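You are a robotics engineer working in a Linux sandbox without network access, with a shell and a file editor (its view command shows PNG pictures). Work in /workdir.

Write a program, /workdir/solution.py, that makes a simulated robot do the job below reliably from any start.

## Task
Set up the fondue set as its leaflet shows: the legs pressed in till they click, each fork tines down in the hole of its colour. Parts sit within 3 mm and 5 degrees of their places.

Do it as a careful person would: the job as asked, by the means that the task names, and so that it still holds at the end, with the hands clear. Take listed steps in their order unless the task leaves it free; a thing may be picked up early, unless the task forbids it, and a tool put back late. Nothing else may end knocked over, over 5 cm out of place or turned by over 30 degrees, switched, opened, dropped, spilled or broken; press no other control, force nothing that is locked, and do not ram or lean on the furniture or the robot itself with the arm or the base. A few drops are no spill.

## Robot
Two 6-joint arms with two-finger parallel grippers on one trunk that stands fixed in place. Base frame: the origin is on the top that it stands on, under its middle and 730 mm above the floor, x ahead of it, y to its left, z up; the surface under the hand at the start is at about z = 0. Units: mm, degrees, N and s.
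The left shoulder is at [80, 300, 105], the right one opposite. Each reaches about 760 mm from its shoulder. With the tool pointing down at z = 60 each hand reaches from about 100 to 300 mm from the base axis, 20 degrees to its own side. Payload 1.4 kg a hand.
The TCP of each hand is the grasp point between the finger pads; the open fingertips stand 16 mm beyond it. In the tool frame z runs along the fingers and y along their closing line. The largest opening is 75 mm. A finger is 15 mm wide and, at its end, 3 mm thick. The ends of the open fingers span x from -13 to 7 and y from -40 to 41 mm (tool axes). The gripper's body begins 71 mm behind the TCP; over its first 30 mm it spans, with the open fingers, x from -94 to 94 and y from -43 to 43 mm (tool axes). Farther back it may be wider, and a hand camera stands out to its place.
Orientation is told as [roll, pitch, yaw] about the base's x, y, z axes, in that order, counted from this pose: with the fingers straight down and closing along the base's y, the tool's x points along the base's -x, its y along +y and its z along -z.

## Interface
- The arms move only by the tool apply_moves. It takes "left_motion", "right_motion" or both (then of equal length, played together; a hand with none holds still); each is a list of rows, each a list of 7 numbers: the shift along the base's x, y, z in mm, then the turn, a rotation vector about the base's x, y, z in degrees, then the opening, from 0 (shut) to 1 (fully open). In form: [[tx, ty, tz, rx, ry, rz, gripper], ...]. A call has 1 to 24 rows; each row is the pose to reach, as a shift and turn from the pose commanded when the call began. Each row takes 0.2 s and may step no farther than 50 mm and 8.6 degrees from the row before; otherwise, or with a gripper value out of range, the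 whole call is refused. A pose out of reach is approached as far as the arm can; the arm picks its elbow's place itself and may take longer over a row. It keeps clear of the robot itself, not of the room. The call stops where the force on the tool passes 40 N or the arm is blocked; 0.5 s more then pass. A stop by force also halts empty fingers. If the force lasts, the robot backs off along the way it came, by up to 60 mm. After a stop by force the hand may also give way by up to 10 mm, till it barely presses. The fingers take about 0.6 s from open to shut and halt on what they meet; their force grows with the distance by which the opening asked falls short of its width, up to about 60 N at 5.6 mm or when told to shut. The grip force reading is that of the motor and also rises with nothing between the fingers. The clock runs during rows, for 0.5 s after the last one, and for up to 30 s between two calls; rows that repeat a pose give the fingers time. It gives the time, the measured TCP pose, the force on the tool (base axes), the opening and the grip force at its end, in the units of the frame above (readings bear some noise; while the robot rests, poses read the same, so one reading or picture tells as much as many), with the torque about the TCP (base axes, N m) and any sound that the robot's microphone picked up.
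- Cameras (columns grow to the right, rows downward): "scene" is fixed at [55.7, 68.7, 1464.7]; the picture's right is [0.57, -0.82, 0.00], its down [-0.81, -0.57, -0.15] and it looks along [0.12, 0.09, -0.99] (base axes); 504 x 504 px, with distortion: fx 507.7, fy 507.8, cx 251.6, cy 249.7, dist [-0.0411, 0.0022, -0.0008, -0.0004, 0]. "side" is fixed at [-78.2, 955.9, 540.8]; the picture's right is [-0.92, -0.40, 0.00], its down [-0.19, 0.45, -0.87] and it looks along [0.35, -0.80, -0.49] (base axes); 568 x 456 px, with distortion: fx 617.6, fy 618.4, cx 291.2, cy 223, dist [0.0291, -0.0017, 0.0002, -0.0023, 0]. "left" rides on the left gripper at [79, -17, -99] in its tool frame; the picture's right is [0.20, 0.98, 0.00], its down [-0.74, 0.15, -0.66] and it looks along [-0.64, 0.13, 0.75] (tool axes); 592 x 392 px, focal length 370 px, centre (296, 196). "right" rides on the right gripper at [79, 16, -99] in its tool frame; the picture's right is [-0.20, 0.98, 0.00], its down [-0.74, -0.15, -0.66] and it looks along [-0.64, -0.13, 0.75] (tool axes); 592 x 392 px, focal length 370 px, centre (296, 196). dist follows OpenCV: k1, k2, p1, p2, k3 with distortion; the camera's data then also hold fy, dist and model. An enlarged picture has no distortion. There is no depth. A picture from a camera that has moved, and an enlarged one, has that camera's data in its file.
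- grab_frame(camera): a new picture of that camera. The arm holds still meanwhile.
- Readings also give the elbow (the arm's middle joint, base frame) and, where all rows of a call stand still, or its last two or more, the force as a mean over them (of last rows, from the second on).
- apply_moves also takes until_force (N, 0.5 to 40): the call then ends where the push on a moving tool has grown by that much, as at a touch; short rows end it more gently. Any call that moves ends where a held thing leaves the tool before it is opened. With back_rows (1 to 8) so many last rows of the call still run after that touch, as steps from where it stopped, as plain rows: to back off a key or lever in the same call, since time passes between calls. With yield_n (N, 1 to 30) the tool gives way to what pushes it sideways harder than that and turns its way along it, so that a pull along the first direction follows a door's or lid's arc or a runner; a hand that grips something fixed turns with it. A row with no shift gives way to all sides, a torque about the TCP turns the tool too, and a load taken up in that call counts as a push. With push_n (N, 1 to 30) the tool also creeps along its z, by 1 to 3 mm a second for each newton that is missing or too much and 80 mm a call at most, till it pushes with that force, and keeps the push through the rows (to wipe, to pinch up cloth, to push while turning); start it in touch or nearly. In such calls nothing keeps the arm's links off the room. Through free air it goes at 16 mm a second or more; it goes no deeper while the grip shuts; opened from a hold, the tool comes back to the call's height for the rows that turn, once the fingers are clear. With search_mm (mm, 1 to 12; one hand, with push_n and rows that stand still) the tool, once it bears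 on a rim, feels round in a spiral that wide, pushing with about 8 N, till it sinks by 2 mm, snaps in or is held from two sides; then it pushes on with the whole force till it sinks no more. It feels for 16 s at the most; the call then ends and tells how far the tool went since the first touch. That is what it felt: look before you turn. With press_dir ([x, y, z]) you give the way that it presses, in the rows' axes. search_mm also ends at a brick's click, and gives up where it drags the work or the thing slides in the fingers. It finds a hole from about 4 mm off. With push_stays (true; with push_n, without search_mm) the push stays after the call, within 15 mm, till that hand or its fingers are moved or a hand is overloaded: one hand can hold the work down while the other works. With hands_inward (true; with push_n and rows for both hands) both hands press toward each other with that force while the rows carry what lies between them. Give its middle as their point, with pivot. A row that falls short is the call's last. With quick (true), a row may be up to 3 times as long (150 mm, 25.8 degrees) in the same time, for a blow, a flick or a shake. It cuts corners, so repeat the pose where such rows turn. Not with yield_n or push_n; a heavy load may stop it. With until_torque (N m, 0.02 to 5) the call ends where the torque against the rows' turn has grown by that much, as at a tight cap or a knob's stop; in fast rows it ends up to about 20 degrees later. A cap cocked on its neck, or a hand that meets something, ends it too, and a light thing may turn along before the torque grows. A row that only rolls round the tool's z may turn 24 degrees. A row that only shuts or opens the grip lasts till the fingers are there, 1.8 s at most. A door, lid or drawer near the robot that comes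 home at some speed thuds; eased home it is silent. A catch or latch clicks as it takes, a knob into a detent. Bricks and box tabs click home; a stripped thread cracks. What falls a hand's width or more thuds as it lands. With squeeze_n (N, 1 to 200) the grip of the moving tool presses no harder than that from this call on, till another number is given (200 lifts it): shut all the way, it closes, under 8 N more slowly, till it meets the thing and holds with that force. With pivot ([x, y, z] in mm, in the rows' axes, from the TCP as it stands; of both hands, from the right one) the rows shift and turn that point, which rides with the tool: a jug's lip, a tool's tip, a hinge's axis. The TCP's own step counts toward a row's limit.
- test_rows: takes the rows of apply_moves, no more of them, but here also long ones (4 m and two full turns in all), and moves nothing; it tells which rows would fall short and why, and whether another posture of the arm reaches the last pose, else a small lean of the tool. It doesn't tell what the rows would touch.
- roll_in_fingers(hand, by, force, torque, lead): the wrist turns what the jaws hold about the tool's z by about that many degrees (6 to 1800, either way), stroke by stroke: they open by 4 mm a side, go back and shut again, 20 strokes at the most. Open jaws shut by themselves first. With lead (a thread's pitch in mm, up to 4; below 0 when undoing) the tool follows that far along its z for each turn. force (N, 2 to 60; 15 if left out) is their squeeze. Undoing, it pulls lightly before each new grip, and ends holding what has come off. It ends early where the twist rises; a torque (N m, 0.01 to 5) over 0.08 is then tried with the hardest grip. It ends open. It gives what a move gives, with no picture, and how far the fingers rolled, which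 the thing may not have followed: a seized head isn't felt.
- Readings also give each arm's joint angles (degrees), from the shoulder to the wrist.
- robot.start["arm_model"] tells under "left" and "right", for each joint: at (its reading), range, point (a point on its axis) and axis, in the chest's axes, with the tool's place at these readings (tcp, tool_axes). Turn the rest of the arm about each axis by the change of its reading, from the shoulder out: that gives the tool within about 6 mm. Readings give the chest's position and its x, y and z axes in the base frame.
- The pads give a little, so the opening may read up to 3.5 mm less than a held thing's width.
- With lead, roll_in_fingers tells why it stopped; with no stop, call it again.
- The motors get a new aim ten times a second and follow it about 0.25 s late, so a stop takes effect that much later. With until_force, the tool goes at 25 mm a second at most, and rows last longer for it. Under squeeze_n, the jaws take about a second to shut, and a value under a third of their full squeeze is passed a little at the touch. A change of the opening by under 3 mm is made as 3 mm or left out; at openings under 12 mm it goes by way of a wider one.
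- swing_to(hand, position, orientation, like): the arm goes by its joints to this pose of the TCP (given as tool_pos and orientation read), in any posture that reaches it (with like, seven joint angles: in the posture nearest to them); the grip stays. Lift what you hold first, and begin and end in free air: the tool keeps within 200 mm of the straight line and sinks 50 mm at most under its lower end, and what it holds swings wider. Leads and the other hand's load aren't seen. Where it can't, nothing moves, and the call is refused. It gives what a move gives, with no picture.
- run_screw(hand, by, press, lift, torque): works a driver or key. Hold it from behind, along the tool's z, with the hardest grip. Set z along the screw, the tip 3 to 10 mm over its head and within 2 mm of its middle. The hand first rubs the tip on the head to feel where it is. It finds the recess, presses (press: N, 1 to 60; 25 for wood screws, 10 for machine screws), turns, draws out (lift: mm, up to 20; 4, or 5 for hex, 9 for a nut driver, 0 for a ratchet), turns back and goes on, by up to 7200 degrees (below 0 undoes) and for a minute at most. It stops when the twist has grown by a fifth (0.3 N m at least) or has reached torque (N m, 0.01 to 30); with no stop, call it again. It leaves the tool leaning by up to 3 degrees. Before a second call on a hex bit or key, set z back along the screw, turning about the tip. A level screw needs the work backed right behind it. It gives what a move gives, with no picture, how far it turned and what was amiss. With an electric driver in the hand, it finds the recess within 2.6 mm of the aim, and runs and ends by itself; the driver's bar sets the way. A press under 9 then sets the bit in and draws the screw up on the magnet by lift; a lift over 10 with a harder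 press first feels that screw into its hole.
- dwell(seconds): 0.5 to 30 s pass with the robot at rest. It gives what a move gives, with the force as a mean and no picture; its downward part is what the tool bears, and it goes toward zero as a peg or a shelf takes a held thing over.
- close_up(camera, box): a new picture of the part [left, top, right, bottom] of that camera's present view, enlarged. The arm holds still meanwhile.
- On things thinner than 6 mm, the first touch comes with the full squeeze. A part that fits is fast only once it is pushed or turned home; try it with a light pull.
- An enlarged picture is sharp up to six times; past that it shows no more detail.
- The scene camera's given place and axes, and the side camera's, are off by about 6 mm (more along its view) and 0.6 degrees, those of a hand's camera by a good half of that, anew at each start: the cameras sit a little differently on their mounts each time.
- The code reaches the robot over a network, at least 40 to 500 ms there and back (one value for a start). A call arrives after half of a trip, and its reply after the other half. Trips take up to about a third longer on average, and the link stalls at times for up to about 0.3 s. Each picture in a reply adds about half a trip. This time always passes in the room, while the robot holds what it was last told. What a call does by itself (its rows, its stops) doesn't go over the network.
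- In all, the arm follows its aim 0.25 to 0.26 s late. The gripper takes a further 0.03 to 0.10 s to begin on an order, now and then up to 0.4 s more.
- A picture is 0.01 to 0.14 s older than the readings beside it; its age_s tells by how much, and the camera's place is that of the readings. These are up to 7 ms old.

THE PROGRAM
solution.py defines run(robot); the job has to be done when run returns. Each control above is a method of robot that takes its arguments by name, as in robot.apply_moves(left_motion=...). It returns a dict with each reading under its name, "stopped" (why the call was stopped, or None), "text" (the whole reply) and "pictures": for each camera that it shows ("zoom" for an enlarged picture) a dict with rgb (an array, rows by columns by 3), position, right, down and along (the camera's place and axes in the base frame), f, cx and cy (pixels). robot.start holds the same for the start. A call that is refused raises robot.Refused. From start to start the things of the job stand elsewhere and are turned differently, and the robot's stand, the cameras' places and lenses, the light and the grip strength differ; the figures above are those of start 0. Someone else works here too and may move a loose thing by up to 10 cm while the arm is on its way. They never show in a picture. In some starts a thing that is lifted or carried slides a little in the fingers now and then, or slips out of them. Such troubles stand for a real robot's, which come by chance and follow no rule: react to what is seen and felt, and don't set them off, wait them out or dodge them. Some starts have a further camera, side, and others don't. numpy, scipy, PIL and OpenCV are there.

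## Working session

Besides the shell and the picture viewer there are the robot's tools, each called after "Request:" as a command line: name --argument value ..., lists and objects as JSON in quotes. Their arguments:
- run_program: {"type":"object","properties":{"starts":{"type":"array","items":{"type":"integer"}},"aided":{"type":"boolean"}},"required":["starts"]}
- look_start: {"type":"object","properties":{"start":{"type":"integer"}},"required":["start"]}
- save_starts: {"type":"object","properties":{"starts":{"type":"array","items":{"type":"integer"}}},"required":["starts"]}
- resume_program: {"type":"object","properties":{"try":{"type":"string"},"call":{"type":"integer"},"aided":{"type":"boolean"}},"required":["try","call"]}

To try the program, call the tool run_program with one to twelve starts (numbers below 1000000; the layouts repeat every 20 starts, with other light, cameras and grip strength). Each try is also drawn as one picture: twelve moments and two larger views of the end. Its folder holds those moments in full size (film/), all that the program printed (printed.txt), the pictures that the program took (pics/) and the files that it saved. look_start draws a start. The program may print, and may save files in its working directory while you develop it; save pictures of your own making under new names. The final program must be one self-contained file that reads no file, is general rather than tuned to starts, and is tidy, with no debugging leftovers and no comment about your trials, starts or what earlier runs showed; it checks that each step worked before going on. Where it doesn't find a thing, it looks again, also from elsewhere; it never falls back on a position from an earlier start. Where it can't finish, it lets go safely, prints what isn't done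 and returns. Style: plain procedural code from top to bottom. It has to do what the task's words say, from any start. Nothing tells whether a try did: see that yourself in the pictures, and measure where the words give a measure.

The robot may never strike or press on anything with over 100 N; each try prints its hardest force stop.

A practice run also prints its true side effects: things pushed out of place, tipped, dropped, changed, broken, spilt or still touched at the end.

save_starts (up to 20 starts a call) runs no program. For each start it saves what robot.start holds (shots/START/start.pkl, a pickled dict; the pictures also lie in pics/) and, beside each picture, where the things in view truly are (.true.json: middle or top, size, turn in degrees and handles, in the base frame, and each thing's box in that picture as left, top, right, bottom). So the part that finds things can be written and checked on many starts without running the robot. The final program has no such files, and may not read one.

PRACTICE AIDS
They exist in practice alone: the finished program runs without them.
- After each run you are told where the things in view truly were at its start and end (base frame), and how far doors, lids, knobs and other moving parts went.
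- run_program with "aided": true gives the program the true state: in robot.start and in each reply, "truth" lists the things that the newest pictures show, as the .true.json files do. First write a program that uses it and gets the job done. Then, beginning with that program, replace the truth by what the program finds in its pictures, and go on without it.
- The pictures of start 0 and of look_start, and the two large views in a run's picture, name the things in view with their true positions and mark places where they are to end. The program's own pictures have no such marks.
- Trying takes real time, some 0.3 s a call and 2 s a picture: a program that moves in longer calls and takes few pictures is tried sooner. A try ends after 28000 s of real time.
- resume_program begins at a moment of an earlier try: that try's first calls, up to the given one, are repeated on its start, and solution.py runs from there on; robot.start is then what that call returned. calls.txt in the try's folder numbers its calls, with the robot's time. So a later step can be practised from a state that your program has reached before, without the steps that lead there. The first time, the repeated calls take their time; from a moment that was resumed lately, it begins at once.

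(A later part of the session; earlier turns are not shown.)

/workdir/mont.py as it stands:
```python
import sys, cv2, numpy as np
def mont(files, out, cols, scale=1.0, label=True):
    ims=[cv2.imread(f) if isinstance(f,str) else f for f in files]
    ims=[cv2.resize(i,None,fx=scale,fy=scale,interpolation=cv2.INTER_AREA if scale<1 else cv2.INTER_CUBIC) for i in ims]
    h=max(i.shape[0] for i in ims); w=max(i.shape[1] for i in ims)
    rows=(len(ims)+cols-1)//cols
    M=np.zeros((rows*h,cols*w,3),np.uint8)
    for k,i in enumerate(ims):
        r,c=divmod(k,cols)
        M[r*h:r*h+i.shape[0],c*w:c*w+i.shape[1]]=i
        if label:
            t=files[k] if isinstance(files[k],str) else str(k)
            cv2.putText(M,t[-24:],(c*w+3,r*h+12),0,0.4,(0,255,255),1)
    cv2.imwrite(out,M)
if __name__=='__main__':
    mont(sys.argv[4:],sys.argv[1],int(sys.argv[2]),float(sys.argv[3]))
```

```bash
cd /workdir && cat src/e_look.py src/f_find.py
```

```text
# ------------------------------------------------------------------ looking with the hands

def viewpoints(job, arm, target, distances, room):
    """Reachable tool poses, `room` clear of everything, that point the camera at `target`; with motor angles and eyes."""
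    yaw, pitch, roll, distance = grid(range(-165, 181, 15), (-10, 0, 8, 16, 26, 38, 52, 66), (-25, 0, 25), distances).T
    turns = about('z', heading(target - arm['foot'])) @ about('y', -pitch) @ about('x', roll) @ tilt(yaw)
    cameras = turns @ hand_camera(arm)
    eyes = target - cameras[:, :3, :3] @ unit(np.array([0, -0.22, 1])) * distance[:, None]
    tools = frame(eyes - cameras[:, :3, 3]) @ turns
    q = motor_angles(arm, tools)
    able = np.flatnonzero((joint_room(arm, q) > 4) & (eyes[:, 2] > target[2] + 0.3 * distance))
    gaps = arm_gaps(arm, q[able], obstacles(job, arm), hand_balls(arm, arm['opening'])).min(1)
    able = able[gaps > np.clip(np.sort(gaps)[-20:].min(initial=room), room / 2, room)]
    if not len(able):
        raise Failed('there is no place to look from')
    return tools[able], q[able], eyes[able]


def two_viewpoints(job, arm, target, distances, name, *wanted):
    """Two tool poses, on well different sides of a part, from which the camera sees most of each `wanted` set of points."""
    tools, q, eyes = viewpoints(job, arm, target, distances, 24)
    own = make_view(arm['robot'].start['pictures'][arm['hand']], hand_camera(arm), hand_hulls(arm['opening']))
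    solids = behind(job, {'hand': arm['hand']}, name)['solids']
    shares = [(in_sight(solids, eyes[:, None], points) * pick_pixels(own['clear'], project(own, points, inverse(tools)))).mean(1)
              for points in wanted]
    seen = np.mean(shares, 0) - 3 * np.maximum(0.4 - np.min(shares, 0), 0)
    rays, way = eyes - target, np.abs(q - angles_now(arm)).max(1)
    cost = length(rays) / 100 + np.abs(angle(rays, UP) - 40) / 25 + np.abs(q[:, 4] - 90) / 60 + np.abs(q[:, 5]) / 150 - 8 * seen
    sides = unit(rays[:, :2])
    pairs = (cost + way / 150)[:, None] + cost + 8 * (sides @ sides.T) ** 2 + np.abs(q[:, None] - q).max(-1) / 150
    note('viewpoints', arm['hand'], len(q), pairs.min(), seen[list(np.unravel_index(pairs.argmin(), pairs.shape))])  # dbg
    return tools[list(np.unravel_index(pairs.argmin(), pairs.shape))]


def outline_points(thing, pose, count):
    """Some points spread over a thing's outline."""
    edges = thing['shape'](np.array([-200.0, 0, 400]))
    return carry(pose, edges[np.linspace(0, len(edges) - 1, count).astype(int), :3])


def behind(job, view, without=None):
    """The view with what may hide the part `without`, or else the base."""
    solids = set_solids(job, without)[0 if without else len(BASE['solids']):]
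    for arm in job['arms']:
        solids += load_solids(arm, without)
        solids += [] if arm['hand'] == view['hand'] else arm_solids(arm)
    return dict(view, solids=solids)


def base_in(job, view, doubt):
    """The base's pose as it appears in a view whose direction may be off by `doubt` degrees."""
    view, step = behind(job, view), 0.6 if doubt > 3 else 0.3
    turns = np.arange(-doubt, doubt + 0.01, step)
    turns = frame(turn=grid(turns, turns, np.arange(-(doubt // 2), doubt // 2 + 1) * 1.5))
    poses = view['pose'] @ turns @ inverse(view['pose']) @ job['base']
    pose = poses[best_match(view, visible_edges(view, BASE, job['base'])[::2], poses, step * 4).argmax()]
    for reach in (min(doubt, 5), 1.5):
        pose, quality, information = fit_outline([view], BASE, pose, [doubt] * 3 + [doubt / 2.5] * 3, reach)
    return pose, quality, information


def calibrate(job, arm, count):
    """Look at the base from several sides and fit the arm's model to what the camera sees."""
    floor = np.diag([0.4, 0.4, 0.3, 0.1, 0.1, 0.1]) ** 2
    target, sights, tried = carry(job['base'], [[0, -40, 45]])[0], [], []

    def misses(fit, usual=1e6):
        """What the model leaves unexplained; a sight that misses by far more than `usual` counts less."""
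        rows = np.array([weight @ six_of(inverse(job['base']) @ true_tool(arm, q, fit) @ hand_camera(arm, fit) @ seen)
                         for q, seen, weight in sights])
        return np.r_[(rows * (1 + (length(rows)[:, None] / usual) ** 2) ** -0.42).ravel(), fit / FIT_SPREAD]

    while len(sights) < count and len(tried) < count + 4:
        tools, q, eyes = viewpoints(job, arm, target, (200, 250, 310), 55 if len(sights) < 2 else 28)
        value = -np.abs(angle(eyes - target, UP) - 25) * 1.2 - np.abs(length(eyes - target) - 230) / 4
        value -= 3 * np.maximum(np.abs(q[:, 4] - 90) - 45, 0)
        if tried:
            value += length((q[:, None] - tried) * [2, 1, 1, 1, 1.2, 0.5]).min(1) - np.abs(q - tried[-1]).max(1) / 8
        else:
            value -= np.abs(q[:, 5]) + np.abs(q[:, 4] - 90)
        travel(job, arm, tools[value.argmax()])
        view = hand_view(arm)
        tried.append(view['angles'])
        pose, quality, information = base_in(job, view, 12 if len(sights) < 2 else 8 if len(sights) < 4 else 3)
        note('calibrate', arm['hand'], view['angles'].round(), quality, six_of(inverse(job['base']) @ pose))  # dbg
        if quality > 0.7:
            weight = np.linalg.cholesky(np.linalg.inv(np.linalg.inv(information + np.eye(6) * 0.01) + floor)).T
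            sights.append((view['angles'], inverse(view['pose']) @ pose, weight))
            arm['fit'] = least_squares(misses, arm['fit']).x
    if len(sights) > 4:
        arm['fit'] = least_squares(partial(misses, usual=5), arm['fit']).x
    if len(sights) < count / 2:
        raise Failed(f"the {arm['hand']} hand's camera can't make out the base")
    note('fit', arm['fit'], length(misses(arm['fit'])[:-18].reshape(-1, 6)))  # dbg
    mark('arm', {k: v for k, v in arm.items() if k not in ('robot', 'reply')})  # dbg


def anchored(job, view, doubt):
    """The view with its camera's pose corrected by the base, or None if it doesn't show the base where that is held to be."""
    if doubt > 1:
        pose, quality, _ = base_in(job, view, doubt)
    else:
        pose, quality, _ = fit_outline([behind(job, view)], BASE, job['base'], [1.2, 1.2, 0.7, 0.2, 0.2, 0.2], 3)
    note('base', quality, six_of(inverse(job['base']) @ pose))  # dbg
    return dict(view, pose=job['base'] @ inverse(pose) @ view['pose']) if quality > 0.6 else None


def middle_of(name, pose):
    return carry(pose, [[0, 0, PARTS[name]['middle']]])[0]


def goal_of(job, name):
    return job['base'] @ PARTS[name]['goal']


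def part_in(job, views, name, guess, spread, axes=None, share=1.0):
    """A part's pose in some views, or None if they don't show it within `spread` of `guess`."""
    views, part = [behind(job, view, name) for view in views], PARTS[name]
    axes = frame(middle_of(name, guess)) if axes is None else axes
    pose, match = search_pose(views, part, guess, spread, axes)
    pose, quality, _ = fit_outline(views, part, guess, np.array(spread) / 2, 1.5, axes, pose)
    note('part', name, len(views), match, quality, six_of(inverse(axes) @ pose @ inverse(guess) @ axes), pose[:3, 3])  # dbg
    return pose if match > part['match'] * share else None


def evidence(job, views, name, pose):
    """How strongly the views speak for a pose: its match, weighed by how much of the outline they show."""
    outlines = [visible_edges(behind(job, view, name), PARTS[name], pose) for view in views]
    counts = [int(pick_pixels(view['clear'], project(view, edges[:, :3], pose)).sum()) for view, edges in zip(views, outlines)]
    matches = [best_match(view, edges, pose[None], 0.7)[0] for view, edges in zip(views, outlines)]
    note('evidence', name, np.array(matches), counts)  # dbg
    return np.dot(matches, counts) / (sum(counts) + 1) ** 0.5


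def near_goal(job, name, pose):
    return length((pose - goal_of(job, name))[:3, 3]) < 20


def could_lie(job, name, pose):
    """Whether a loose part could lie like this: on something, and not sunk into anything."""
    under = [TABLE, *put_at(job['board'], SURROUNDINGS[:1]), *set_solids(dict(job, stands=[]), name)]
    gaps = gaps_to(under, carry(pose, surface_points(PARTS[name]['solids'])))
    return -8 < gaps.min() < 9 + PARTS[name].get('stand', 0) and gaps_to(under[2:], middle_of(name, pose)[None])[0] > 4


def views_of_loose(job, name, pose):
    """Two views of a part that lies about, from the working hand."""
    arm, views = job['arms'][0], []
    distances = (230, 270, 320) if PARTS[name]['kind'] in ('pot', 'ring', 'fork') else (170, 210, 270)
    park(job, job['arms'][1], 0)
    for tool in two_viewpoints(job, arm, middle_of(name, pose), distances, name, outline_points(PARTS[name], pose, 15)):
        travel(job, arm, tool)
        views.append(hand_view(arm))
    return views


def set_viewpoints(job, arm, name, pose):
    """Two tool poses that show a part at or over its place together with the base, and the points to enlarge."""
    target, marks, shown = pose[:3, 3] + UP * 15, outline_points(BASE, job['base'], 13), None
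    if PARTS[name]['kind'] == 'fork':
        marks = carry(job['base'], grid(np.linspace(-68, 68, 6), [HOLE_ROW - 13, HOLE_ROW + 13], [BLOCK_TOP]))
        target[2], shown = BLOCK_TOP + 35, [*marks, *(circle(20, BLOCK_TOP + 135, 4) + target * [1, 1, 0])]
    return two_viewpoints(job, arm, target, (180, 220, 270, 330, 400), name, outline_points(PARTS[name], pose, 13), marks), shown


def views_in_set(job, arm, name, pose):
    """Two views of a part at or over its place, corrected by the base where they show it."""
    (tools, shown), views = set_viewpoints(job, arm, name, pose), []
    for tool in tools:
        travel(job, arm, tool)
        views.append(hand_view(arm, shown))
    park(job, job['arms'][1], 0)
    return [view for view in (anchored(job, view, 2) for view in views) if view] or [dict(view, adrift=True) for view in views]


def inspect(job, name):
    """Look at a part from two sides and note its pose, or forget it if it isn't there. Returns whether it is."""
    (arm, helper), kind, guess = job['arms'], PARTS[name]['kind'], job['things'][name]
    if not near_goal(job, name, guess):
        views = views_of_loose(job, name, guess)
    elif kind == 'fork':
        views = views_in_set(job, helper, name, guess)
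    else:
        park(job, helper, 0)
        views = views_in_set(job, arm, name, guess)
    lean = 18 if kind in ('cup', 'tin', 'lid') else 6
    turn = {'lid': 23, 'pot': 8}.get(kind, 8 * (abs(guess[2, 2]) < 0.7))
    starts = [guess]
    if 'flip' in PARTS[name] and guess[2, 2] < 0.7:
        starts.append(guess @ frame(UP * PARTS[name]['flip']) @ about('x', 180))
    del job['things'][name]
    for spread, share in (([12, 12, 10, lean, lean, turn], 1), ([22, 22, 18, 22, 22, turn * 2], 1.1)):
        poses = [part_in(job, views, name, start, spread, share=share) for start in starts]
        poses = [pose for pose in poses if pose is not None and (near_goal(job, name, pose) or could_lie(job, name, pose))]
        if poses:
            job['things'][name] = max(poses, key=partial(evidence, job, views, name))
            break
    pose = job['things'].get(name)  # dbg
    mark('inspect', (name, [(v['id'], v['pose'], v['tool']) for v in views], guess, pose))  # dbg
    return name in job['things']


def check_grip(job, arm, fresh=False):
    """Look where a freshly taken part sits in the fingers, or whether it has slid since. Returns the view."""
    name, view = arm['holds'], hand_view(arm)
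    part, tool, views = PARTS[name], view['tool'], [behind(job, view, name)]
    guess = tool @ arm['held']
    near, _, _ = fit_outline(views, part, guess, [2.5, 0.4, 2.5, 0.7, 1, 0.7], 2.5, tool)
    start, match = search_pose(views, part, guess, [9, 0.7, 12, 2, 14, 2], tool)
    far, _, _ = fit_outline(views, part, guess, [5, 0.5, 6, 1.2, 7, 1.2], 1.5, tool, start)
    gain = outline_length(views[0], part, far) / outline_length(views[0], part, near)
    moved = length((near - guess)[:3, 3])
    note('held', name, 'near', six_of(inverse(tool) @ near @ inverse(arm['held'])), 'gain', gain, match, six_of(inverse(tool) @ far @ inverse(arm['held'])))  # dbg
    if gain > 1.12 and length((far - near)[:3, 3]) > 1.5:
        arm.update(held=inverse(tool) @ far, seen=inverse(tool) @ far, slid=True)
    elif fresh or moved > 2 and outline_length(views[0], part, near) > 1.12 * outline_length(views[0], part, guess):
        arm.update(held=inverse(tool) @ near, seen=inverse(tool) @ near, slid=not fresh)
    return view


def watch_grip(job):
    """Look with the other hand, from two sides, how the held part stands to the base. Returns whether that worked."""
    arm, helper = job['arms']
    name, believed = arm['holds'], tool_now(arm) @ arm['held']
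    try:
        views = views_in_set(job, helper, name, believed)
    except Failed:
        park(job, helper, 0)
        return False
    spread = [8, 3, 2 if PARTS[name]['kind'] == 'leg' else 8, 2, 9, 2]
    pose = None if 'adrift' in views[0] else part_in(job, views, name, believed, spread, tool_now(arm), 0.75)
    if pose is not None:
        arm['held'] = inverse(tool_now(arm)) @ pose
    return pose is not None


# ------------------------------------------------------------------ searching the table

def scene_views(robot, arms):
    """Enlarged pictures from the scene camera that together cover the table."""
    camera, views = read_camera(robot.start['pictures']['scene']), []
    hidden = [np.vstack(surface_points([part]) + circle(22, 0, 6)[:, None]) for arm in arms for part in arm_solids(arm)]
    for target in grid((170, 470), (-600, -300, 0, 300, 600), [20]):
        picture = take_picture(robot, 'scene', zoom_box(robot, 'scene', camera, target + grid([-190, 190], [-190, 190], [0])))
        views.append(dict(make_view(picture, read_camera(picture), hidden), target=target, reach=150))
        views[-1]['id'] = DEV['n']  # dbg
    return views


def table_spots(job, step):
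    """Spots where a loose part may lie: on the table, the board or the base's plate."""
    spots, surroundings = grid(np.arange(20, 620, step), np.arange(-750, 750, step), [0]), put_at(job['board'], SURROUNDINGS)
    for top in (surroundings[0], *put_at(job['base'], BASE['solids'][:1])):
        spots[gaps_to([top], spots * [1, 1, 0] + UP * 5) < 0, 2] = top[-1]
    return spots[(gaps_to(surroundings[1:], spots + UP * 30) > 0) & (length(spots - job['arms'][0]['foot']) < 630)]


def resting(thing, rest, yaws):
    """Poses of a thing that leans by rest[0] degrees, with its middle rest[1] over the origin."""
    return frame(UP * rest[1]) @ about('z', np.array(yaws)) @ about('y', -rest[0]) @ frame(-UP * thing['middle'])


def likely_spots(view, spots, thing, height):
    """The spots at which the view could show the thing's middle, in groups that are seen from about the same side."""
    spots = spots[np.abs(spots - view['target'])[:, :2].max(1) <= view['reach']]
    pixels = project(view, spots + UP * height)
    likely = pick_pixels(view['clear'], pixels) > 0
    if 'hue' in thing:
        hues = np.clip(128 + 100 * np.log(view['rgb'] + 25) @ thing['hue'], 0, 255).astype(np.uint8)
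        likely &= pick_pixels(cv2.subtract(hues, cv2.medianBlur(hues, 51)), pixels) > 20
    groups = np.rint((spots[likely] - view['target']) / view['pose'][2, 3] * 3)[:, :2] @ [1, 100]
    return [spots[likely][groups == group] for group in np.unique(groups)]


def sightings(views, spots, thing, rest):
    """The best few places at which the views show something like a thing at rest: the match and pose of each."""
    found, middles, best = [], [], []
    for view in views:
        for near in likely_spots(view, spots, thing, rest[1]):
            for turn in resting(thing, rest, range(0, 360, 8) if rest[0] == 90 else thing.get('yaws', [0])):
                poses, edges = frame(near) @ turn, visible_edges(view, thing, frame(near.mean(0)) @ turn)
                poses = poses[np.argsort(-best_match(view, edges[::len(edges) // 14 + 1], poses, 4))[:100]]
                found += zip(best_match(view, edges, poses, 4), poses, [view] * len(poses))
    for _, pose, view in sorted(found, key=lambda entry: -entry[0]):
        middle = carry(pose, [UP * thing['middle']])[0]
        if all(length(middle - other) > 15 for other in middles):
            middles.append(middle)
            best.append(search_pose([view], thing, pose, [8, 8, 0, 0, 0, 8], frame(middle))[::-1])
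        if len(best) == 8:
            break
    return best


def note_parts(job, views, leads, least):
    """Add what the views show to the `leads` for each missing part, and take up the likeliest that matches well enough."""
    for name, part in PARTS.items():
        if name in job['things']:
            continue
        spots, taken = table_spots(job, 4), set_solids(dict(job, stands=[]))[1:] + job['mistakes'].get(name, [])
        for rest in part['rests'] if name in job['upset'] else [np.add(part['rests'][0], (0, part.get('stand', 0)))]:
            for match, pose in sightings(views, spots[gaps_to(taken, spots + UP * rest[1]) > 11], part, rest):
                likely = [solid(0, 99, at=job['last'][name][:2])] if name in job['last'] else put_at(job['board'], SURROUNDINGS[:1])
                way = gaps_to(likely, middle_of(name, pose)[None] * [1, 1, 0], 300.0)[0]
                leads[name].append((match - abs(rest[0] - part['rests'][0][0]) / 1000 - np.clip(way - 110, 0, 150) / 1000, pose))
        leads[name] = [(value, pose) for value, pose in leads[name] if gaps_to(taken, middle_of(name, pose)[None])[0] > 11
                       and gaps_to(taken, carry(pose, surface_points(part['solids']))).min() > -8]
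        value, pose = max(leads[name], key=lambda lead: lead[0], default=(0, None))
        note('leads', name, least, ' '.join('%.2f%s%d' % (m, middle_of(name, p).round(), angle(p[:3, 2], UP)) for m, p in sorted(leads[name], key=lambda l: -l[0])[:3]))  # dbg
        if value > least * (0.75 if 'hue' in part else 1):
            job['things'][name] = pose


def search_by_hand(job, views, leads, names):
    """Look over the table with the hand's camera till these parts are found; first where the `views` are blind."""
    arm, spots = job['arms'][0], table_spots(job, 20) + UP * 20
    azimuth, reach, pitch, yaw = grid(range(-75, 76, 15), (200, 270, 340), (5, 15, 25), (-105, -70, 0, 70, 105)).T
    tools = (frame(arm['foot']) @ about('z', azimuth) @ frame(np.outer(reach, [1, 0, 0]) + UP * 190)
             @ about('y', -pitch) @ tilt(yaw))
    tools = tools[joint_room(arm, motor_angles(arm, tools)) > 3]
    tools = tools[arm_gaps(arm, motor_angles(arm, tools), obstacles(job, arm), hand_balls(arm, arm['opening'])).min(1) > 35]
    local = carry(inverse(tools @ hand_camera(arm)), spots)
    sees = (np.abs(local[..., :2] / local[..., 2:] - [0, -0.22]) < [0.65, 0.22]).all(-1) & (length(local) < 430) & (local[..., 2] > 0)
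    hidden = np.all([pick_pixels(view['clear'], project(view, spots + circle(25, 0, 4)[:, None])) == 0 for view in views], 0)
    unseen = (0.05 + hidden.mean(0)) * np.exp(-gaps_to(put_at(job['board'], SURROUNDINGS[:1]), spots, 300.0) / 120)
    for name in set(names) & set(job['last']):
        unseen = unseen / 5 + (0.25 + hidden.mean(0)) * np.exp(-(length(spots - job['last'][name]) / 130) ** 2)
    for least in np.linspace(0.56, 0.36, 12):
        if all(name in job['things'] for name in names):
            break
        best = (sees @ unseen).argmax()
        travel(job, arm, tools[best])
        note_parts(job, [dict(hand_view(arm), target=spots[sees[best]].mean(0), reach=260)], leads, least)
        unseen[sees[best]] /= 4
        sees[best] = False


def search(job, name):
    """Look for a part that isn't where it was, with the arms out of the way and high over the board."""
    wary = dict(job, stands=job['stands'] + put_at(job['board'], [solid(0, 72, half=BOARD_HALF + 60, at=BOARD_MIDDLE)]))
    for arm in job['arms']:
        park(wary, arm, 100)
    views = [dict(view, earlier=earlier) for view, earlier in zip(scene_views(job['robot'], job['arms']), job['views'])]
    leads = {name: [] for name in PARTS}
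    note_parts(job, views, leads, 0.5)
    for arm in job['arms']:
        park(wary, arm, 0)
    search_by_hand(job, views, leads, [name])


def dismiss(job, name, pose):
    """Note that what was taken for a part is something else."""
    job['things'].pop(name, None)
    job['mistakes'].setdefault(name, []).append(solid(0, 200, 12, at=middle_of(name, pose)[:2]))


def locate(job, name):
    """Find out exactly where a part is. Returns whether it was found."""
    for searches in range(10):
        if searches == 5:
            job['mistakes'].pop(name, None)
        if searches > 2:
            job['upset'].add(name)
        if searches:
            search(job, name)
        if name not in job['things']:
            continue
        guess = job['things'][name]
        try:
            if inspect(job, name):
                return True
        except Failed:
            if near_goal(job, name, guess):
                raise
            del job['things'][name]
        if searches:
            dismiss(job, name, guess)
        else:
            job['last'][name] = middle_of(name, guess)
    return False


def survey(robot, arms):
    """Find the base and the parts, and calibrate both arms. The arm nearer to the base works, the other one watches."""
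    for swing in (100, 50, 0):
        for arm in arms:
            way = [np.linspace(a, b, 25) for a, b in ((angles_now(arm), folded(arm, 0)), (folded(arm, 0), folded(arm, swing)))]
            play(arm, paced(arm, np.vstack(way), 45))
        views = scene_views(robot, arms)
        spots = grid(np.arange(200, 620, 4), np.arange(-600, 600, 4), [0])
        match, base = max(sightings(views, spots, BASE, (0, 0)), key=lambda lead: lead[0])
        note('base at', match, six_of(base))  # dbg
        if match > 0.6:
            break
    else:
        raise Failed("the base can't be found")
    arms.sort(key=lambda arm: length(arm['foot'] - base[:3, 3]))
    job = dict(robot=robot, arms=arms, base=base, board=base, views=views, things={}, stands=[],
               last={}, upset=set(), mistakes={}, clicked=set())
    leads = {name: [] for name in PARTS}
    note_parts(job, views, leads, 0.58)
    for arm, count in zip(arms[::-1], (3, 8)):
        park(job, arms[1], 0)
        park(job, arm, 0)
        calibrate(job, arm, count)
    search_by_hand(job, views, leads, PARTS)
    job['stands'] = [solid(0, 32, 28, at=pose[:2, 3]) for name, pose in job['things'].items() if PARTS[name]['kind'] == 'leg']
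    job['rests'] = [part for name, pose in job['things'].items() if PARTS[name]['kind'] == 'fork'
                    for part in put_at(pose, [solid(0, 178, 25)])]
    return job
```

```bash
cd /workdir && cat src/g_steps.py
```

```text
# ------------------------------------------------------------------ taking and placing

def levelled(job, name, pose):
    """The pose without a tilt that is too small to be told from none, and not sunk into the board."""
    axis, middle = np.abs(pose[2, :3]).argmax(), frame(UP * PARTS[name]['middle'])
    upright = UP * np.sign(pose[2, axis])
    if angle(pose[:3, axis], upright) < 7.5:
        pose = swung(pose @ middle, axis, upright) @ inverse(middle)
    under = [TABLE, *put_at(job['board'], SURROUNDINGS[:1])]
    return raised(pose, max(-gaps_to(under, carry(pose, surface_points(PARTS[name]['solids']))).min(), 0))


def leaving_merits(job, name, places):
    """For each of the part's grasps, how well it serves at the best of some places."""
    return np.max([grasp_merits(job, name, place, True)[1].max(0) for place in places], 0)


def choose_grasp(job, name, places):
    """The grasp that serves best both where the part is and at one of `places`, as a tool pose in the part's frame."""
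    tools, taking = grasp_merits(job, name, job['things'][name], False)
    leaving = leaving_merits(job, name, places)
    least = np.minimum(taking, leaving)
    value = np.where(least > 0, least + 0.3 * (taking + leaving) - [cost for _, cost in PARTS[name]['grasps']], -9)
    best = np.unravel_index(value.argmax(), value.shape)
    note('grasp', name, [int(b) for b in best], taking[best], leaving[best[1]])  # dbg
    return inverse(job['things'][name]) @ tools[best] if value[best] > -9 else None


def choose_place(job, name, places):
    """Which of `places`, and how turned, the hand reaches best with the part as it holds it."""
    arm, part = job['arms'][0], PARTS[name]
    places = (np.array(places)[:, None] @ part['spins']).reshape(-1, 4, 4)
    value = merit(arm, raised(places, 2.5) @ inverse(arm['held']), obstacles(job, arm), part['width'] + 8, part['entry'] + 20)
    note('place', name, len(places), value.max(), six_of(places[value.argmax()]))  # dbg
    return places[value.argmax()] if value.max() > 0 else None


def stopovers(job, name, places):
    """Poses on free spots of the board from which one grasp brings the part to one of `places`."""
    part, spots, found = PARTS[name], table_spots(job, 20), []
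    spots, leaving = spots[spots[:, 2] == BOARD_TOP], leaving_merits(job, name, places)
    for rest in part['rests']:
        for turn in resting(part, rest, range(0, 360, 20) if rest[0] == 90 else [0]):
            points = carry(frame(spots) @ turn, surface_points(part['solids']))
            inside = -gaps_to(put_at(job['board'], SURROUNDINGS[:1]), points * [1, 1, 0] - UP * 20).max(1)
            room = np.minimum(gaps_to(set_solids(job, name) + job['rests'], points, 45.0).min(1), inside * 2)
            for best in np.argsort(np.abs(length(spots - job['arms'][0]['foot']) - 280) / 8 - room)[:8:3]:
                pose = frame(spots[best]) @ turn
                if room[best] > 15 and np.minimum(grasp_merits(job, name, pose, False)[1], leaving).max() > 0.4:
                    found.append(pose)
    return found


def shortest_way(job, name, choose, least_stops=0):
    """What `choose` picks for the part's place or else for a stopover on the way there, and the number of stopovers."""
    places = [raised(goal_of(job, name), PARTS[name].get('let_go', 0))]
    for stops in range(3):
        chosen = choose(job, name, places) if places and stops >= least_stops else None
        if chosen is not None:
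            return chosen, stops
        places = places and stopovers(job, name, places)
    raise Failed(f'there is no way to bring the {name} to its place')


def close_in(job, name, grasp):
    """Bring the open fingers round a part, checking on the way that it is still there."""
    arm, part = job['arms'][0], PARTS[name]
    arm['opening'] = part['opening']
    travel(job, arm, above(arm, job['things'][name] @ grasp, part['rise'] + 15))
    for height in (part['rise'] - 15, 0):
        pose = part_in(job, [hand_view(arm)], name, job['things'][name], [6, 6, 4, 0.4, 0.4, 0.5])
        if pose is None:
            raise Failed(f'the {name} is no longer where it was')
        job['things'][name] = pose
        rebase(arm)
        glide(arm, raised(pose @ grasp, height), 8)
    if length((tool_now(arm) - pose @ grasp)[:3, 3]) > 4.5:
        raise Failed(f"the fingers don't get round the {name}")


def take(job, name, grasp):
    arm, part = job['arms'][0], PARTS[name]
    close_in(job, name, grasp)
    job['upset'].add(name)
    if abs(set_opening(arm, 0) + 1.5 - part['width']) > 3.5:
        raise Failed(f"the fingers didn't shut on the {name}")
    held = inverse(tool_now(arm)) @ job['things'].pop(name)
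    held = frame([0, -(held @ grasp)[1, 3], 0]) @ held
    arm.update(holds=name, slid=False, held=held, seen=held)
    glide(arm, above(arm, tool_aim(arm), part['rise']), 10)
    rebase(arm)
    arm['lifted'] = tool_now(arm)
    check_grip(job, arm, fresh=True)


def turned_like(name, goal, pose):
    """The place `goal`, turned about its own axis as near to `pose` as the part's symmetry allows."""
    turn = heading((inverse(goal) @ pose)[:2, 0])
    return goal @ about('z', turn if PARTS[name]['spins'] is ROUND else 180 * round(turn / 180))


def bring(arm, place, height):
    """Move the held part straight to that height over a place. Returns how it then stands to the place."""
    glide(arm, raised(place, height) @ inverse(arm['held']), 5)
    note('bring', height, six_of(inverse(place) @ tool_now(arm) @ arm['held']))  # dbg
    return six_of(frame(-place[:3, 3]) @ tool_now(arm) @ arm['held'] @ inverse(place) @ frame(place[:3, 3]))


def settle(arm, place, height):
    """Bring the held part to that height over a place, making up for what the arm falls short."""
    for _ in range(5):
        rebase(arm)
        off = bring(arm, place, height)
        if length(off[:2]) < 0.7 and length(off[3:]) < 1:
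            break


def aim(job, place):
    """Bring the held part right over its place in the set. Returns that place as this arm has to go for it."""
    arm = job['arms'][0]
    name, entry = arm['holds'], PARTS[arm['holds']]['entry']
    bring(arm, place, entry + 8)
    view = hand_view(arm) if PARTS[name]['kind'] == 'leg' else check_grip(job, arm)
    corrected = name != 'pot' and angle(view['tool'][:3, 2], -UP) < 48 and anchored(job, view, 1)
    watched = (arm['slid'] or not corrected) and watch_grip(job)
    if corrected and not watched:
        place = view['pose'] @ inverse(corrected['pose']) @ place
    place = turned_like(name, place, tool_now(arm) @ arm['held'])
    settle(arm, place, entry + 3)
    return place


def held_up(arm):
    """How far the hand is held above its command, which tells how hard it presses."""
    return (tool_now(arm) - tool_aim(arm))[2, 3]


def press(job, name, tool):
    """Push a leg down, harder step by step, till it clicks."""
    arm = job['arms'][0]
    for depth in range(6, 31, 4):
        glide(arm, raised(tool, -depth), 5)
        if arm['clicked'] or held_up(arm) > 11:
            break
    if not arm['clicked']:
        raise Failed(f"the {name} doesn't click")
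    job['clicked'].add(name)


def draw_back(arm, opening):
    """Stop pressing, open the fingers and draw them off the part."""
    if held_up(arm) > 4:
        glide(arm, raised(tool_now(arm), -1.5), 6)
    arm['holds'] = None
    set_opening(arm, opening)
    tool = tool_aim(arm)
    glide(arm, frame(-tool[:3, 2] * 42) @ tool if angle(tool[:3, 2], -UP) > 48 else above(arm, tool, 42), 10)
    rebase(arm)


def let_go(job):
    arm = job['arms'][0]
    name = arm['holds']
    job['things'][name] = tool_now(arm) @ arm['held']
    side(job, job['things'][name][:3, 3] + [0, 0, PARTS[name]['entry']])  # dbg
    draw_back(arm, PARTS[name]['width'] + (22 if name == 'pot' else 10))


def stand_fork(job, place):
    """Set down a fork that hangs in its hole. Let go upright it would topple, so it is left leaning toward the hand,
    with its tines at the hole's far side, and then nudged up a little farther each time till it is seen to stay."""
    arm, helper = job['arms']
    name, tool = arm['holds'], place @ inverse(arm['held'])
    way = np.sign(tool[:3, 2] @ place[:3, 0])
    fingertip = carry(inverse(arm['seen']), [[FINGER[-1, 1], 0, 16], [FINGER[-1, 2], 0, 16]])
    fingertip = fingertip[np.argmax(way * fingertip[:, 0])]
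    leaning = place @ frame([way * HOLE_PLAY, 0, 0], [0, -way * 3, 0])
    bring(arm, place, 12)
    settle(arm, leaning, 6)
    if bring(arm, leaning, -1.5)[2] > 3.5:
        raise Failed(f"the {name} doesn't go down")
    let_go(job)
    set_opening(arm, 0)
    back = frame(place[:3, :3] @ ([-way * 32, 0, 166] - fingertip)) @ tool
    glide(arm, back, 8)
    tools, shown = set_viewpoints(job, helper, name, leaning)
    sights = unit((tools @ hand_camera(helper) - place)[:, :3, 3])
    travel(job, helper, tools[np.abs(sights @ place[:3, 0]).argmin()])
    for push in np.arange(25.4, 35, 0.6):
        glide(arm, frame(place[:3, 0] * way * push) @ back, 5)
        note('pushed', push, (tool_now(arm) - back)[:3, 3] @ place[:3, :3] * [way, 1, 1])  # dbg
        glide(arm, back, 8)
        view = hand_view(helper, shown)
        pose = part_in(job, [anchored(job, view, 2) or view], name, leaning, [3, 2, 3, 1.5, 6, 3], leaning)
        note('stays?', pose is not None and 90 - angle(pose[:3, 2], way * place[:3, 0]), sights @ place[:3, 0])  # dbg
        if pose is None or angle(pose[:3, 2], way * place[:3, 0]) < 93.5:
            break
    job['things'][name] = place


def leave(job, place, in_set):
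    """Put the held part down: in its place in the set, or on a free spot."""
    arm = job['arms'][0]
    name, part = arm['holds'], PARTS[arm['holds']]
    travel(job, arm, above(arm, place @ inverse(arm['held']), part['entry'] + 22))
    if part['kind'] != 'leg':
        check_grip(job, arm)
    if in_set:
        place = aim(job, place)
        side(job, place[:3, 3] + [0, 0, part['entry']])  # dbg
        rebase(arm)
        arm.update(slid=True, clicked=False)
        if bring(arm, place, part['entry'] - 7)[2] > part['entry'] - 4.3:
            raise Failed(f"the {name} doesn't go in")
    if in_set and part['kind'] == 'fork':
        stand_fork(job, place)
        return
    if in_set and part['kind'] == 'leg':
        press(job, name, place @ inverse(arm['held']))
    elif bring(arm, place, -4 if name == 'pot' else -2)[2] > 3.5:
        raise Failed(f"the {name} doesn't go down")
    elif in_set and 'let_go' in part:
        settle(arm, place, -1)
    let_go(job)


def press_leg(job, name):
    """Press a leg that stands loose in its socket home, with the fingertips on its shoulder."""
    arm, pose = job['arms'][0], job['things'][name]
    grasp = np.array([tool for tool, _ in grasps([0, 0, 84], (0, 8, -8, 15), range(0, 360, 20))])
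    grasp = grasp[merit(arm, pose @ grasp, obstacles(job, arm, name), 16, 40).argmax()]
    close_in(job, name, grasp)
    set_opening(arm, 6)
    arm['clicked'] = False
    press(job, name, raised(tool_aim(arm), -4))
    draw_back(arm, 20)
```

```bash
cd /workdir && cat src/h_job.py src/z_dev.py; cat mk.sh ed.py
```

```text
# ------------------------------------------------------------------ the job

def misfit(job, name):
    """How far the part was last seen from its place, in mm and in degrees."""
    pose, entry = job['things'][name], [[0, 0, PARTS[name]['entry']]]
    goal = turned_like(name, goal_of(job, name), pose)
    turn = length(six_of(inverse(goal) @ pose)[3:]) if name == 'pot' else angle(pose[:3, 2], goal[:3, 2])
    note('in place?', name, carry(pose, entry)[0] - carry(goal, entry)[0], six_of(inverse(goal) @ pose)[3:])  # dbg
    return length(carry(pose, entry) - carry(goal, entry))[0], turn


def back_off(job):
    """After a step has failed: rise clear of what the hand may touch, keeping hold of a part that is still in it."""
    arm = job['arms'][0]
    park(job, job['arms'][1], 0)
    if not arm['holds'] and arm['opening'] < 12:
        set_opening(arm, min(width_now(arm) + 14, 75))
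    points = np.vstack([carry(tool_now(arm), hand_balls(arm, arm['opening'])[:, :3])]
                       + [surface_points([part]) for part in load_solids(arm)])
    if gaps_to([TABLE, *set_solids(job)], points).min() < 25:
        glide(arm, above(arm, tool_now(arm), 55), 10)
    rebase(arm)
    if arm['holds'] and PARTS[arm['holds']]['kind'] == 'leg':
        travel(job, arm, arm['lifted'])  # a dark leg can't be made out against the dark base
        check_grip(job, arm)


def set_in(job, name):
    """Bring one part to its place, and look that it is there."""
    arm, kind, failed, troubles, misses, looks = job['arms'][0], PARTS[name]['kind'], False, [], 0, 0
    for _ in range(16):
        try:
            if failed:
                failed = False
                back_off(job)
            if name in job['clicked']:
                job['things'][name] = goal_of(job, name)
                return
            if not arm['holds']:
                if not locate(job, name):
                    break
                off, turn = misfit(job, name)
                most_off, most_turn = PARTS[name].get('within', (3, 5))
                looks += off < 8
                if kind == 'leg' and off < 8 and turn < 15:
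                    press_leg(job, name)
                    continue
                if off < most_off and turn < most_turn or looks > 3 and off < most_off + 1.5 and turn < 4.6:
                    return
                if kind == 'fork' and looks > 5 and off < 8:
                    print(f'The {name} is in its hole, but leans by {turn:.0f} degrees.')
                    return
                job['things'][name] = levelled(job, name, job['things'][name])
                take(job, name, shortest_way(job, name, choose_grasp)[0])
                misses = 0
            misses += 1
            place, stops = shortest_way(job, name, choose_place, least_stops=int(misses % 4 == 0))
            leave(job, place, in_set=stops == 0)
        except Failed as why:
            print(f'{name}: {why}')
            note('FAILED', name, why)  # dbg
            failed, troubles = True, [*troubles, str(why)]
            if troubles[-3:] == [str(why)] * 3 and name in job['things'] and not near_goal(job, name, job['things'][name]):
                dismiss(job, name, job['things'][name])
                troubles = []
            if arm['lost']:
                job['last'][name], arm['lost'] = tool_now(arm)[:3, 3], False
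    raise Failed(f"the {name} couldn't be set in its place")


def clear_hands(job):
    """Put down what the hand still holds, and draw both arms in."""
    arm = job['arms'][0]
    if arm['holds']:
        back_off(job)
        leave(job, shortest_way(job, arm['holds'], choose_place, least_stops=1)[0], in_set=False)
    for arm in job['arms'][::-1]:
        park(job, arm, 0)


def run(robot):
    job, left = None, list(PARTS)
    try:
        job = survey(robot, [describe_arm(robot, hand) for hand in ('left', 'right')])
        DEV['job'] = job  # dbg
        for name in PARTS:
            set_in(job, name)
            left.remove(name)
            print('ok', name, DEV['n'], job['arms'][0]['reply']['clock'], end='; ')  # dbg
    except Failed as why:
        print(f'Stopped: {why}. Not done: {", ".join(left)}.')
    try:
        if job:
            clear_hands(job)
    except Failed as why:
        print(f"The hands couldn't be drawn clear: {why}.")
    if not left:
        print('The fondue set is set up.')


# ---- development harness
import pickle as _pickle, traceback as _tb
np.set_printoptions(precision=2, suppress=True, linewidth=200)
DEV = {'log': [], 'notes': [], 'marks': [], 'n': 0}
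def note(*a):
    s = ' '.join(('%.2f' % x) if isinstance(x, (float, np.floating)) else str(x) for x in a)
    DEV['notes'].append('[%d] %s' % (DEV['n'], s))
    if DEV.get('echo'): print(DEV['notes'][-1])
def extra(reply):
    return ' | '.join(l for l in reply['text'].split('\n') if not l.startswith(('left_', 'right_', 'chest', 'clock', 'left joints', 'right joints', 'truth')))[:400]
def mark(name, data):
    DEV['marks'].append((DEV['n'], name, data))
class Spy:
    def __init__(s, robot):
        s.robot, s.start, s.Refused = robot, robot.start, robot.Refused
        s.keep('start', {}, robot.start)
    def keep(s, name, kw, r):
        r = dict(r)
        r['pictures'] = {c: {k: (cv2.imencode('.png', v[:, :, ::-1])[1] if k == 'rgb' else v) for k, v in p.items()} for c, p in r.get('pictures', {}).items()}
        r['kw'] = kw
        DEV['log'].append((name, r))
    def __getattr__(s, name):
        def call(**kw):
            r = getattr(s.robot, name)(**kw)
            DEV['n'] += 1
            s.keep(name, kw, r)
            if 'truth' in r: DEV['truth'] = r['truth']
            return r
        return call
_run = run
def run(robot):
    try:
        _run(Spy(robot))
    except Exception:
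        t = _tb.format_exc(); print(t[-900:]); note(t)
    if not DEV.get('replay'):
        _pickle.dump(DEV['log'], open('log.pkl', 'wb'))
        _pickle.dump(DEV['marks'], open('marks.pkl', 'wb'))
        open('notes.txt', 'w').write('\n'.join(DEV['notes']) + '\n')
def side(job, place, size=45):
    robot = job['robot']
    if 'side' in robot.start['pictures']:
        take_picture(robot, 'side', zoom_box(robot, 'side', read_camera(robot.start['pictures']['side']), grid([-size, size], [-size, size], [-size, size]) + place))
#!/bin/bash
cd /workdir; cat src/[a-x]_*.py "$@" src/z_dev.py > solution.py && python3 -m py_compile solution.py && wc -l solution.py
python3 chk.py
def sub(f,a,b,n=1):
    s=open('src/'+f).read(); assert s.count(a)>=1,(f,a); open('src/'+f,'w').write(s.replace(a,b) if n==0 else s.replace(a,b,n))
def cut(f,a,b,new):
    s=open('src/'+f).read(); i=s.index(a); j=s.index(b,i) if b else len(s); open('src/'+f,'w').write(s[:i]+new+s[j:])
```

```bash
cd /workdir && cp -r src src_bak5 && cat t16.py t18.py t11.py; cat rl.py; cat nt.sh; ls; ls runs 2>/dev/null | tail -20
```

```text
# offline: pot yaw in two-view fits
from t11 import *
import re
rl.note=lambda *a:0
for d in sorted(glob.glob('runs/01[78]_start*')):
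    R=Run(d);txt=open(d+'/notes.txt').read();by=float(re.search(r'base at \S+ \[(.*)\]',txt)[1].split()[5]);out=[]
    base=frame([float(v) for v in re.search(r'base at \S+ \[(.*)\]',txt)[1].split()[:3]],[0,0,by])
    for n,k,fs in R.marks:
        if k!='fit' or len(fs)!=2 or fs[0][4]!='pot_shape': continue
        views=[]
        for f in fs:
            fk,arms=arms_at(R,f[0]);hand=R.log[f[0]][1]['kw']['camera'];arm=[a for a in arms if a['hand']==hand][0];other=[a for a in arms if a is not arm][0]
            other['fit']=[m['fit'] for _,kk,m in R.marks if kk=='arm' and m['hand']==other['hand']][0]
            tool=f[6]@inverse(arm['camera']);v=make_view(R.pic(f[0]),f[6],[carry(tool,p) for p in hand_hulls(width_now(arm))]);v['solids']=arm_solids(other);views.append(v)
        tr=[t for f in fs for t in R.log[f[0]][1].get('truth',[]) if t['name']=='fondue pot']
        if not tr: continue
        ty=tr[-1]['yaw']-90;pose=fs[0][7]
        err=lambda p:(heading((inverse(base)@p)[:2,0])-ty+90)%180-90
        ax=frame(middle_of('pot',pose));S=[2,2,2,1,1,12]
        p,m=search_pose(views,PARTS['pot'],pose,S,ax);p2,q,inf=fit_outline(views,PARTS['pot'],pose,np.array(S)/2,1.5,ax,p)
        out.append('%d%s z%d %.1f>%.1f>%.1f(%.1f)'%(n,hand[0],pose[2,3],err(pose),err(p),err(p2),np.linalg.inv(inf+np.eye(6)*.01)[5,5]**.5))
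    print(d[5:],' | '.join(out))
from t11 import *
R=Run('18_69');job=survey_job(R);views=job['views'];thing=PARTS['red fork'];spots=table_spots(job,4);rest=(90,17);found=[]
for i,view in enumerate(views):
    for near in likely_spots(view, spots, thing, rest[1]):
        for turn in resting(thing, rest, range(0, 360, 8)):
            poses, edges = frame(near) @ turn, visible_edges(view, thing, frame(near.mean(0)) @ turn)
            poses = poses[np.argsort(-best_match(view, edges[::len(edges) // 14 + 1], poses, 4))[:100]]
            found += zip(best_match(view, edges, poses, 4), poses, [i] * len(poses))
ms=[]
for s,p,i in sorted(found,key=lambda e:-e[0]):
    m=middle_of('red fork',p)
    if all(length(m-o)>15 for o in ms): ms.append(m);print(round(s,2),m,p[:3,2],i)
    if len(ms)>22: break
# offline: repeat the scene searches of a run with the present finder. usage: t11.py run_start name [upset]
from rl import *
import rl,time
def note(*a): print(*a)
rl.note=note
class Fake:
    def __init__(s,R,n):
        s.R,s.n=R,n; s.start=dict(R.log[0][1],pictures={c:R.pic(0,c) for c in R.log[0][1]['pictures']})
    def close_up(s,**k):
        s.n+=1; return {'pictures':{'zoom':s.R.pic(s.n-1)}}
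def arms_at(R,n):
    f=Fake(R,n);arms=[describe_arm(f,h) for h in ('left','right')]
    r=[r for k,r in R.log[:n] if 'left_tool_pos' in r][-1]
    for a in arms: a.update(reply=r,reading=read_tool(r,a['hand']))
    return f,arms
def tile_groups(R):
    ids=[i for i,c in R.ids() if c=='scene'];return [i for i in ids if i-1 not in ids]
def survey_job(R):
    f,arms=arms_at(R,tile_groups(R)[0]);views=scene_views(f,arms)
    m,base=max(sightings(views,grid(np.arange(200,620,4),np.arange(-600,600,4),[0]),BASE,(0,0)),key=lambda l:l[0])
    job=dict(robot=f,arms=arms,base=base,board=base,views=views,things={},stands=[],last={},upset=set(),mistakes={},clicked=set())
    return job
if __name__=='__main__':
    R=Run(sys.argv[1]);name=sys.argv[2];job=survey_job(R);rl.note=lambda *a:0
    note_parts(job,job['views'],{n:[] for n in PARTS},0.58);rl.note=note
    for n in PARTS:
        if n==name: break
        job['things'][n]=goal_of(job,n)
    for n in PARTS: job['things'].setdefault(n,frame([0,0,-500]))
    job['last'][name]=middle_of(name,job['things'].pop(name))
    if len(sys.argv)>3: job['upset'].add(name)
    print(job['last'],job['base'][:3,3])
    for g in tile_groups(R)[1:3]:
        f,arms=arms_at(R,g);views=[dict(v,earlier=e) for v,e in zip(scene_views(f,arms),job['views'])]
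        t=time.time();note_parts(job,views,{n:[] for n in PARTS},0.5);job['things'].pop(name,0)
        tr=[t for k,r in R.log[g:g+10] for t in r.get('truth',[]) if name.split()[0] in t['name']]
        print(g,round(time.time()-t),{(tuple(t['centre']),t['tilt']) for t in tr})
import pickle,cv2,glob,numpy as np,sys
from mont import mont
for _f in sorted(glob.glob('src/[a-x]_*.py')): exec(compile(open(_f).read(),_f,'exec'))
np.set_printoptions(precision=2,suppress=True,linewidth=200)
DEV={'n':0}
def mark(*a):pass
def note(*a):pass
def rundir(r):
    if isinstance(r,str) and r.startswith('runs'): return r
    r=str(r).split('_');return sorted(glob.glob('runs/%03d_start%s'%(int(r[0]),r[1] if len(r)>1 else '*')))[0]
class Run:
    def __init__(s,r):
        s.d=rundir(r);s.log=pickle.load(open(s.d+'/log.pkl','rb'));s.marks=pickle.load(open(s.d+'/marks.pkl','rb'))
    def pic(s,n,cam=None):
        P=s.log[n][1]['pictures'];p=dict(P[cam] if cam else list(P.values())[0]);p['rgb']=cv2.imdecode(p['rgb'],1)[:,:,::-1].copy();return p
    def im(s,n): return s.pic(n)['rgb'][:,:,::-1].copy()
    def ids(s): return [(i,r['kw'].get('camera')) for i,(n,r) in enumerate(s.log) if i and r['pictures']]
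def dots(im,uv,col=(0,255,255),s=1,r=1.0):
    for u in np.reshape(uv,(-1,2)):
        if np.all(np.abs(u)<5000): cv2.circle(im,(int(round(((u[0]+.5)*s-.5)*16)),int(round(((u[1]+.5)*s-.5)*16))),int(16*r),col,-1,cv2.LINE_AA,4)
#!/bin/bash
# nt.sh run_start from to [grep -v pattern]
f=$(ls -d runs/$(printf %03d ${1%_*})_start${1#*_})/notes.txt
awk -v a=$2 -v b=$3 '{n=$1; gsub(/[][]/,"",n); if(n+0>=a && n+0<=b && $1 ~ /^\[/) print}' $f | grep -Ev "${4:-route}" | sed 's/  */ /g; s/\[ /[/g; s/ \]/]/g' | cut -c1-${W:-190}
__pycache__
ba1.pkl
ba1.py
cal1.pkl
cal1.py
cal2.py
cal3.py
cal4.pkl
cal4.py
cal5.py
cal6.py
chk.py
dims.py
dims1.py
e1.py
e2.py
e3.py
e4.py
ed.py
fk.py
fk2.py
fk_search.py
fr.py
g1.py
geo.py
kin.py
lay.py
lg.py
mk.sh
mont.py
mv.py
nt.sh
p1.py
p2.py
ph.py
pics
probe_lib.py
pt.py
res.py
rl.py
runs
shots
show.py
sl1.pkl
sl1.py
sl2.pkl
sl2.py
sl3.py
sl4.py
sl5.py
slides.py
solution.py
src
src_bak1
src_bak2
src_bak3
src_bak4
src_bak5
start0
t1.py
t10.py
t11.py
t12.py
t13.py
t14.py
t15.py
t16.py
t17.py
t18.py
t2.py
t3.py
t4.py
t5.py
t6.py
t7.py
t8.py
t9.py
v
vis.npy
016_start42
016_start44
016_start46
016_start5
016_start51
016_start57
017_start21
017_start42
017_start44
017_start5
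017_start51
017_start57
018_start57
018_start61
018_start63
018_start67
018_start68
018_start69
018_start70
018_start72
```

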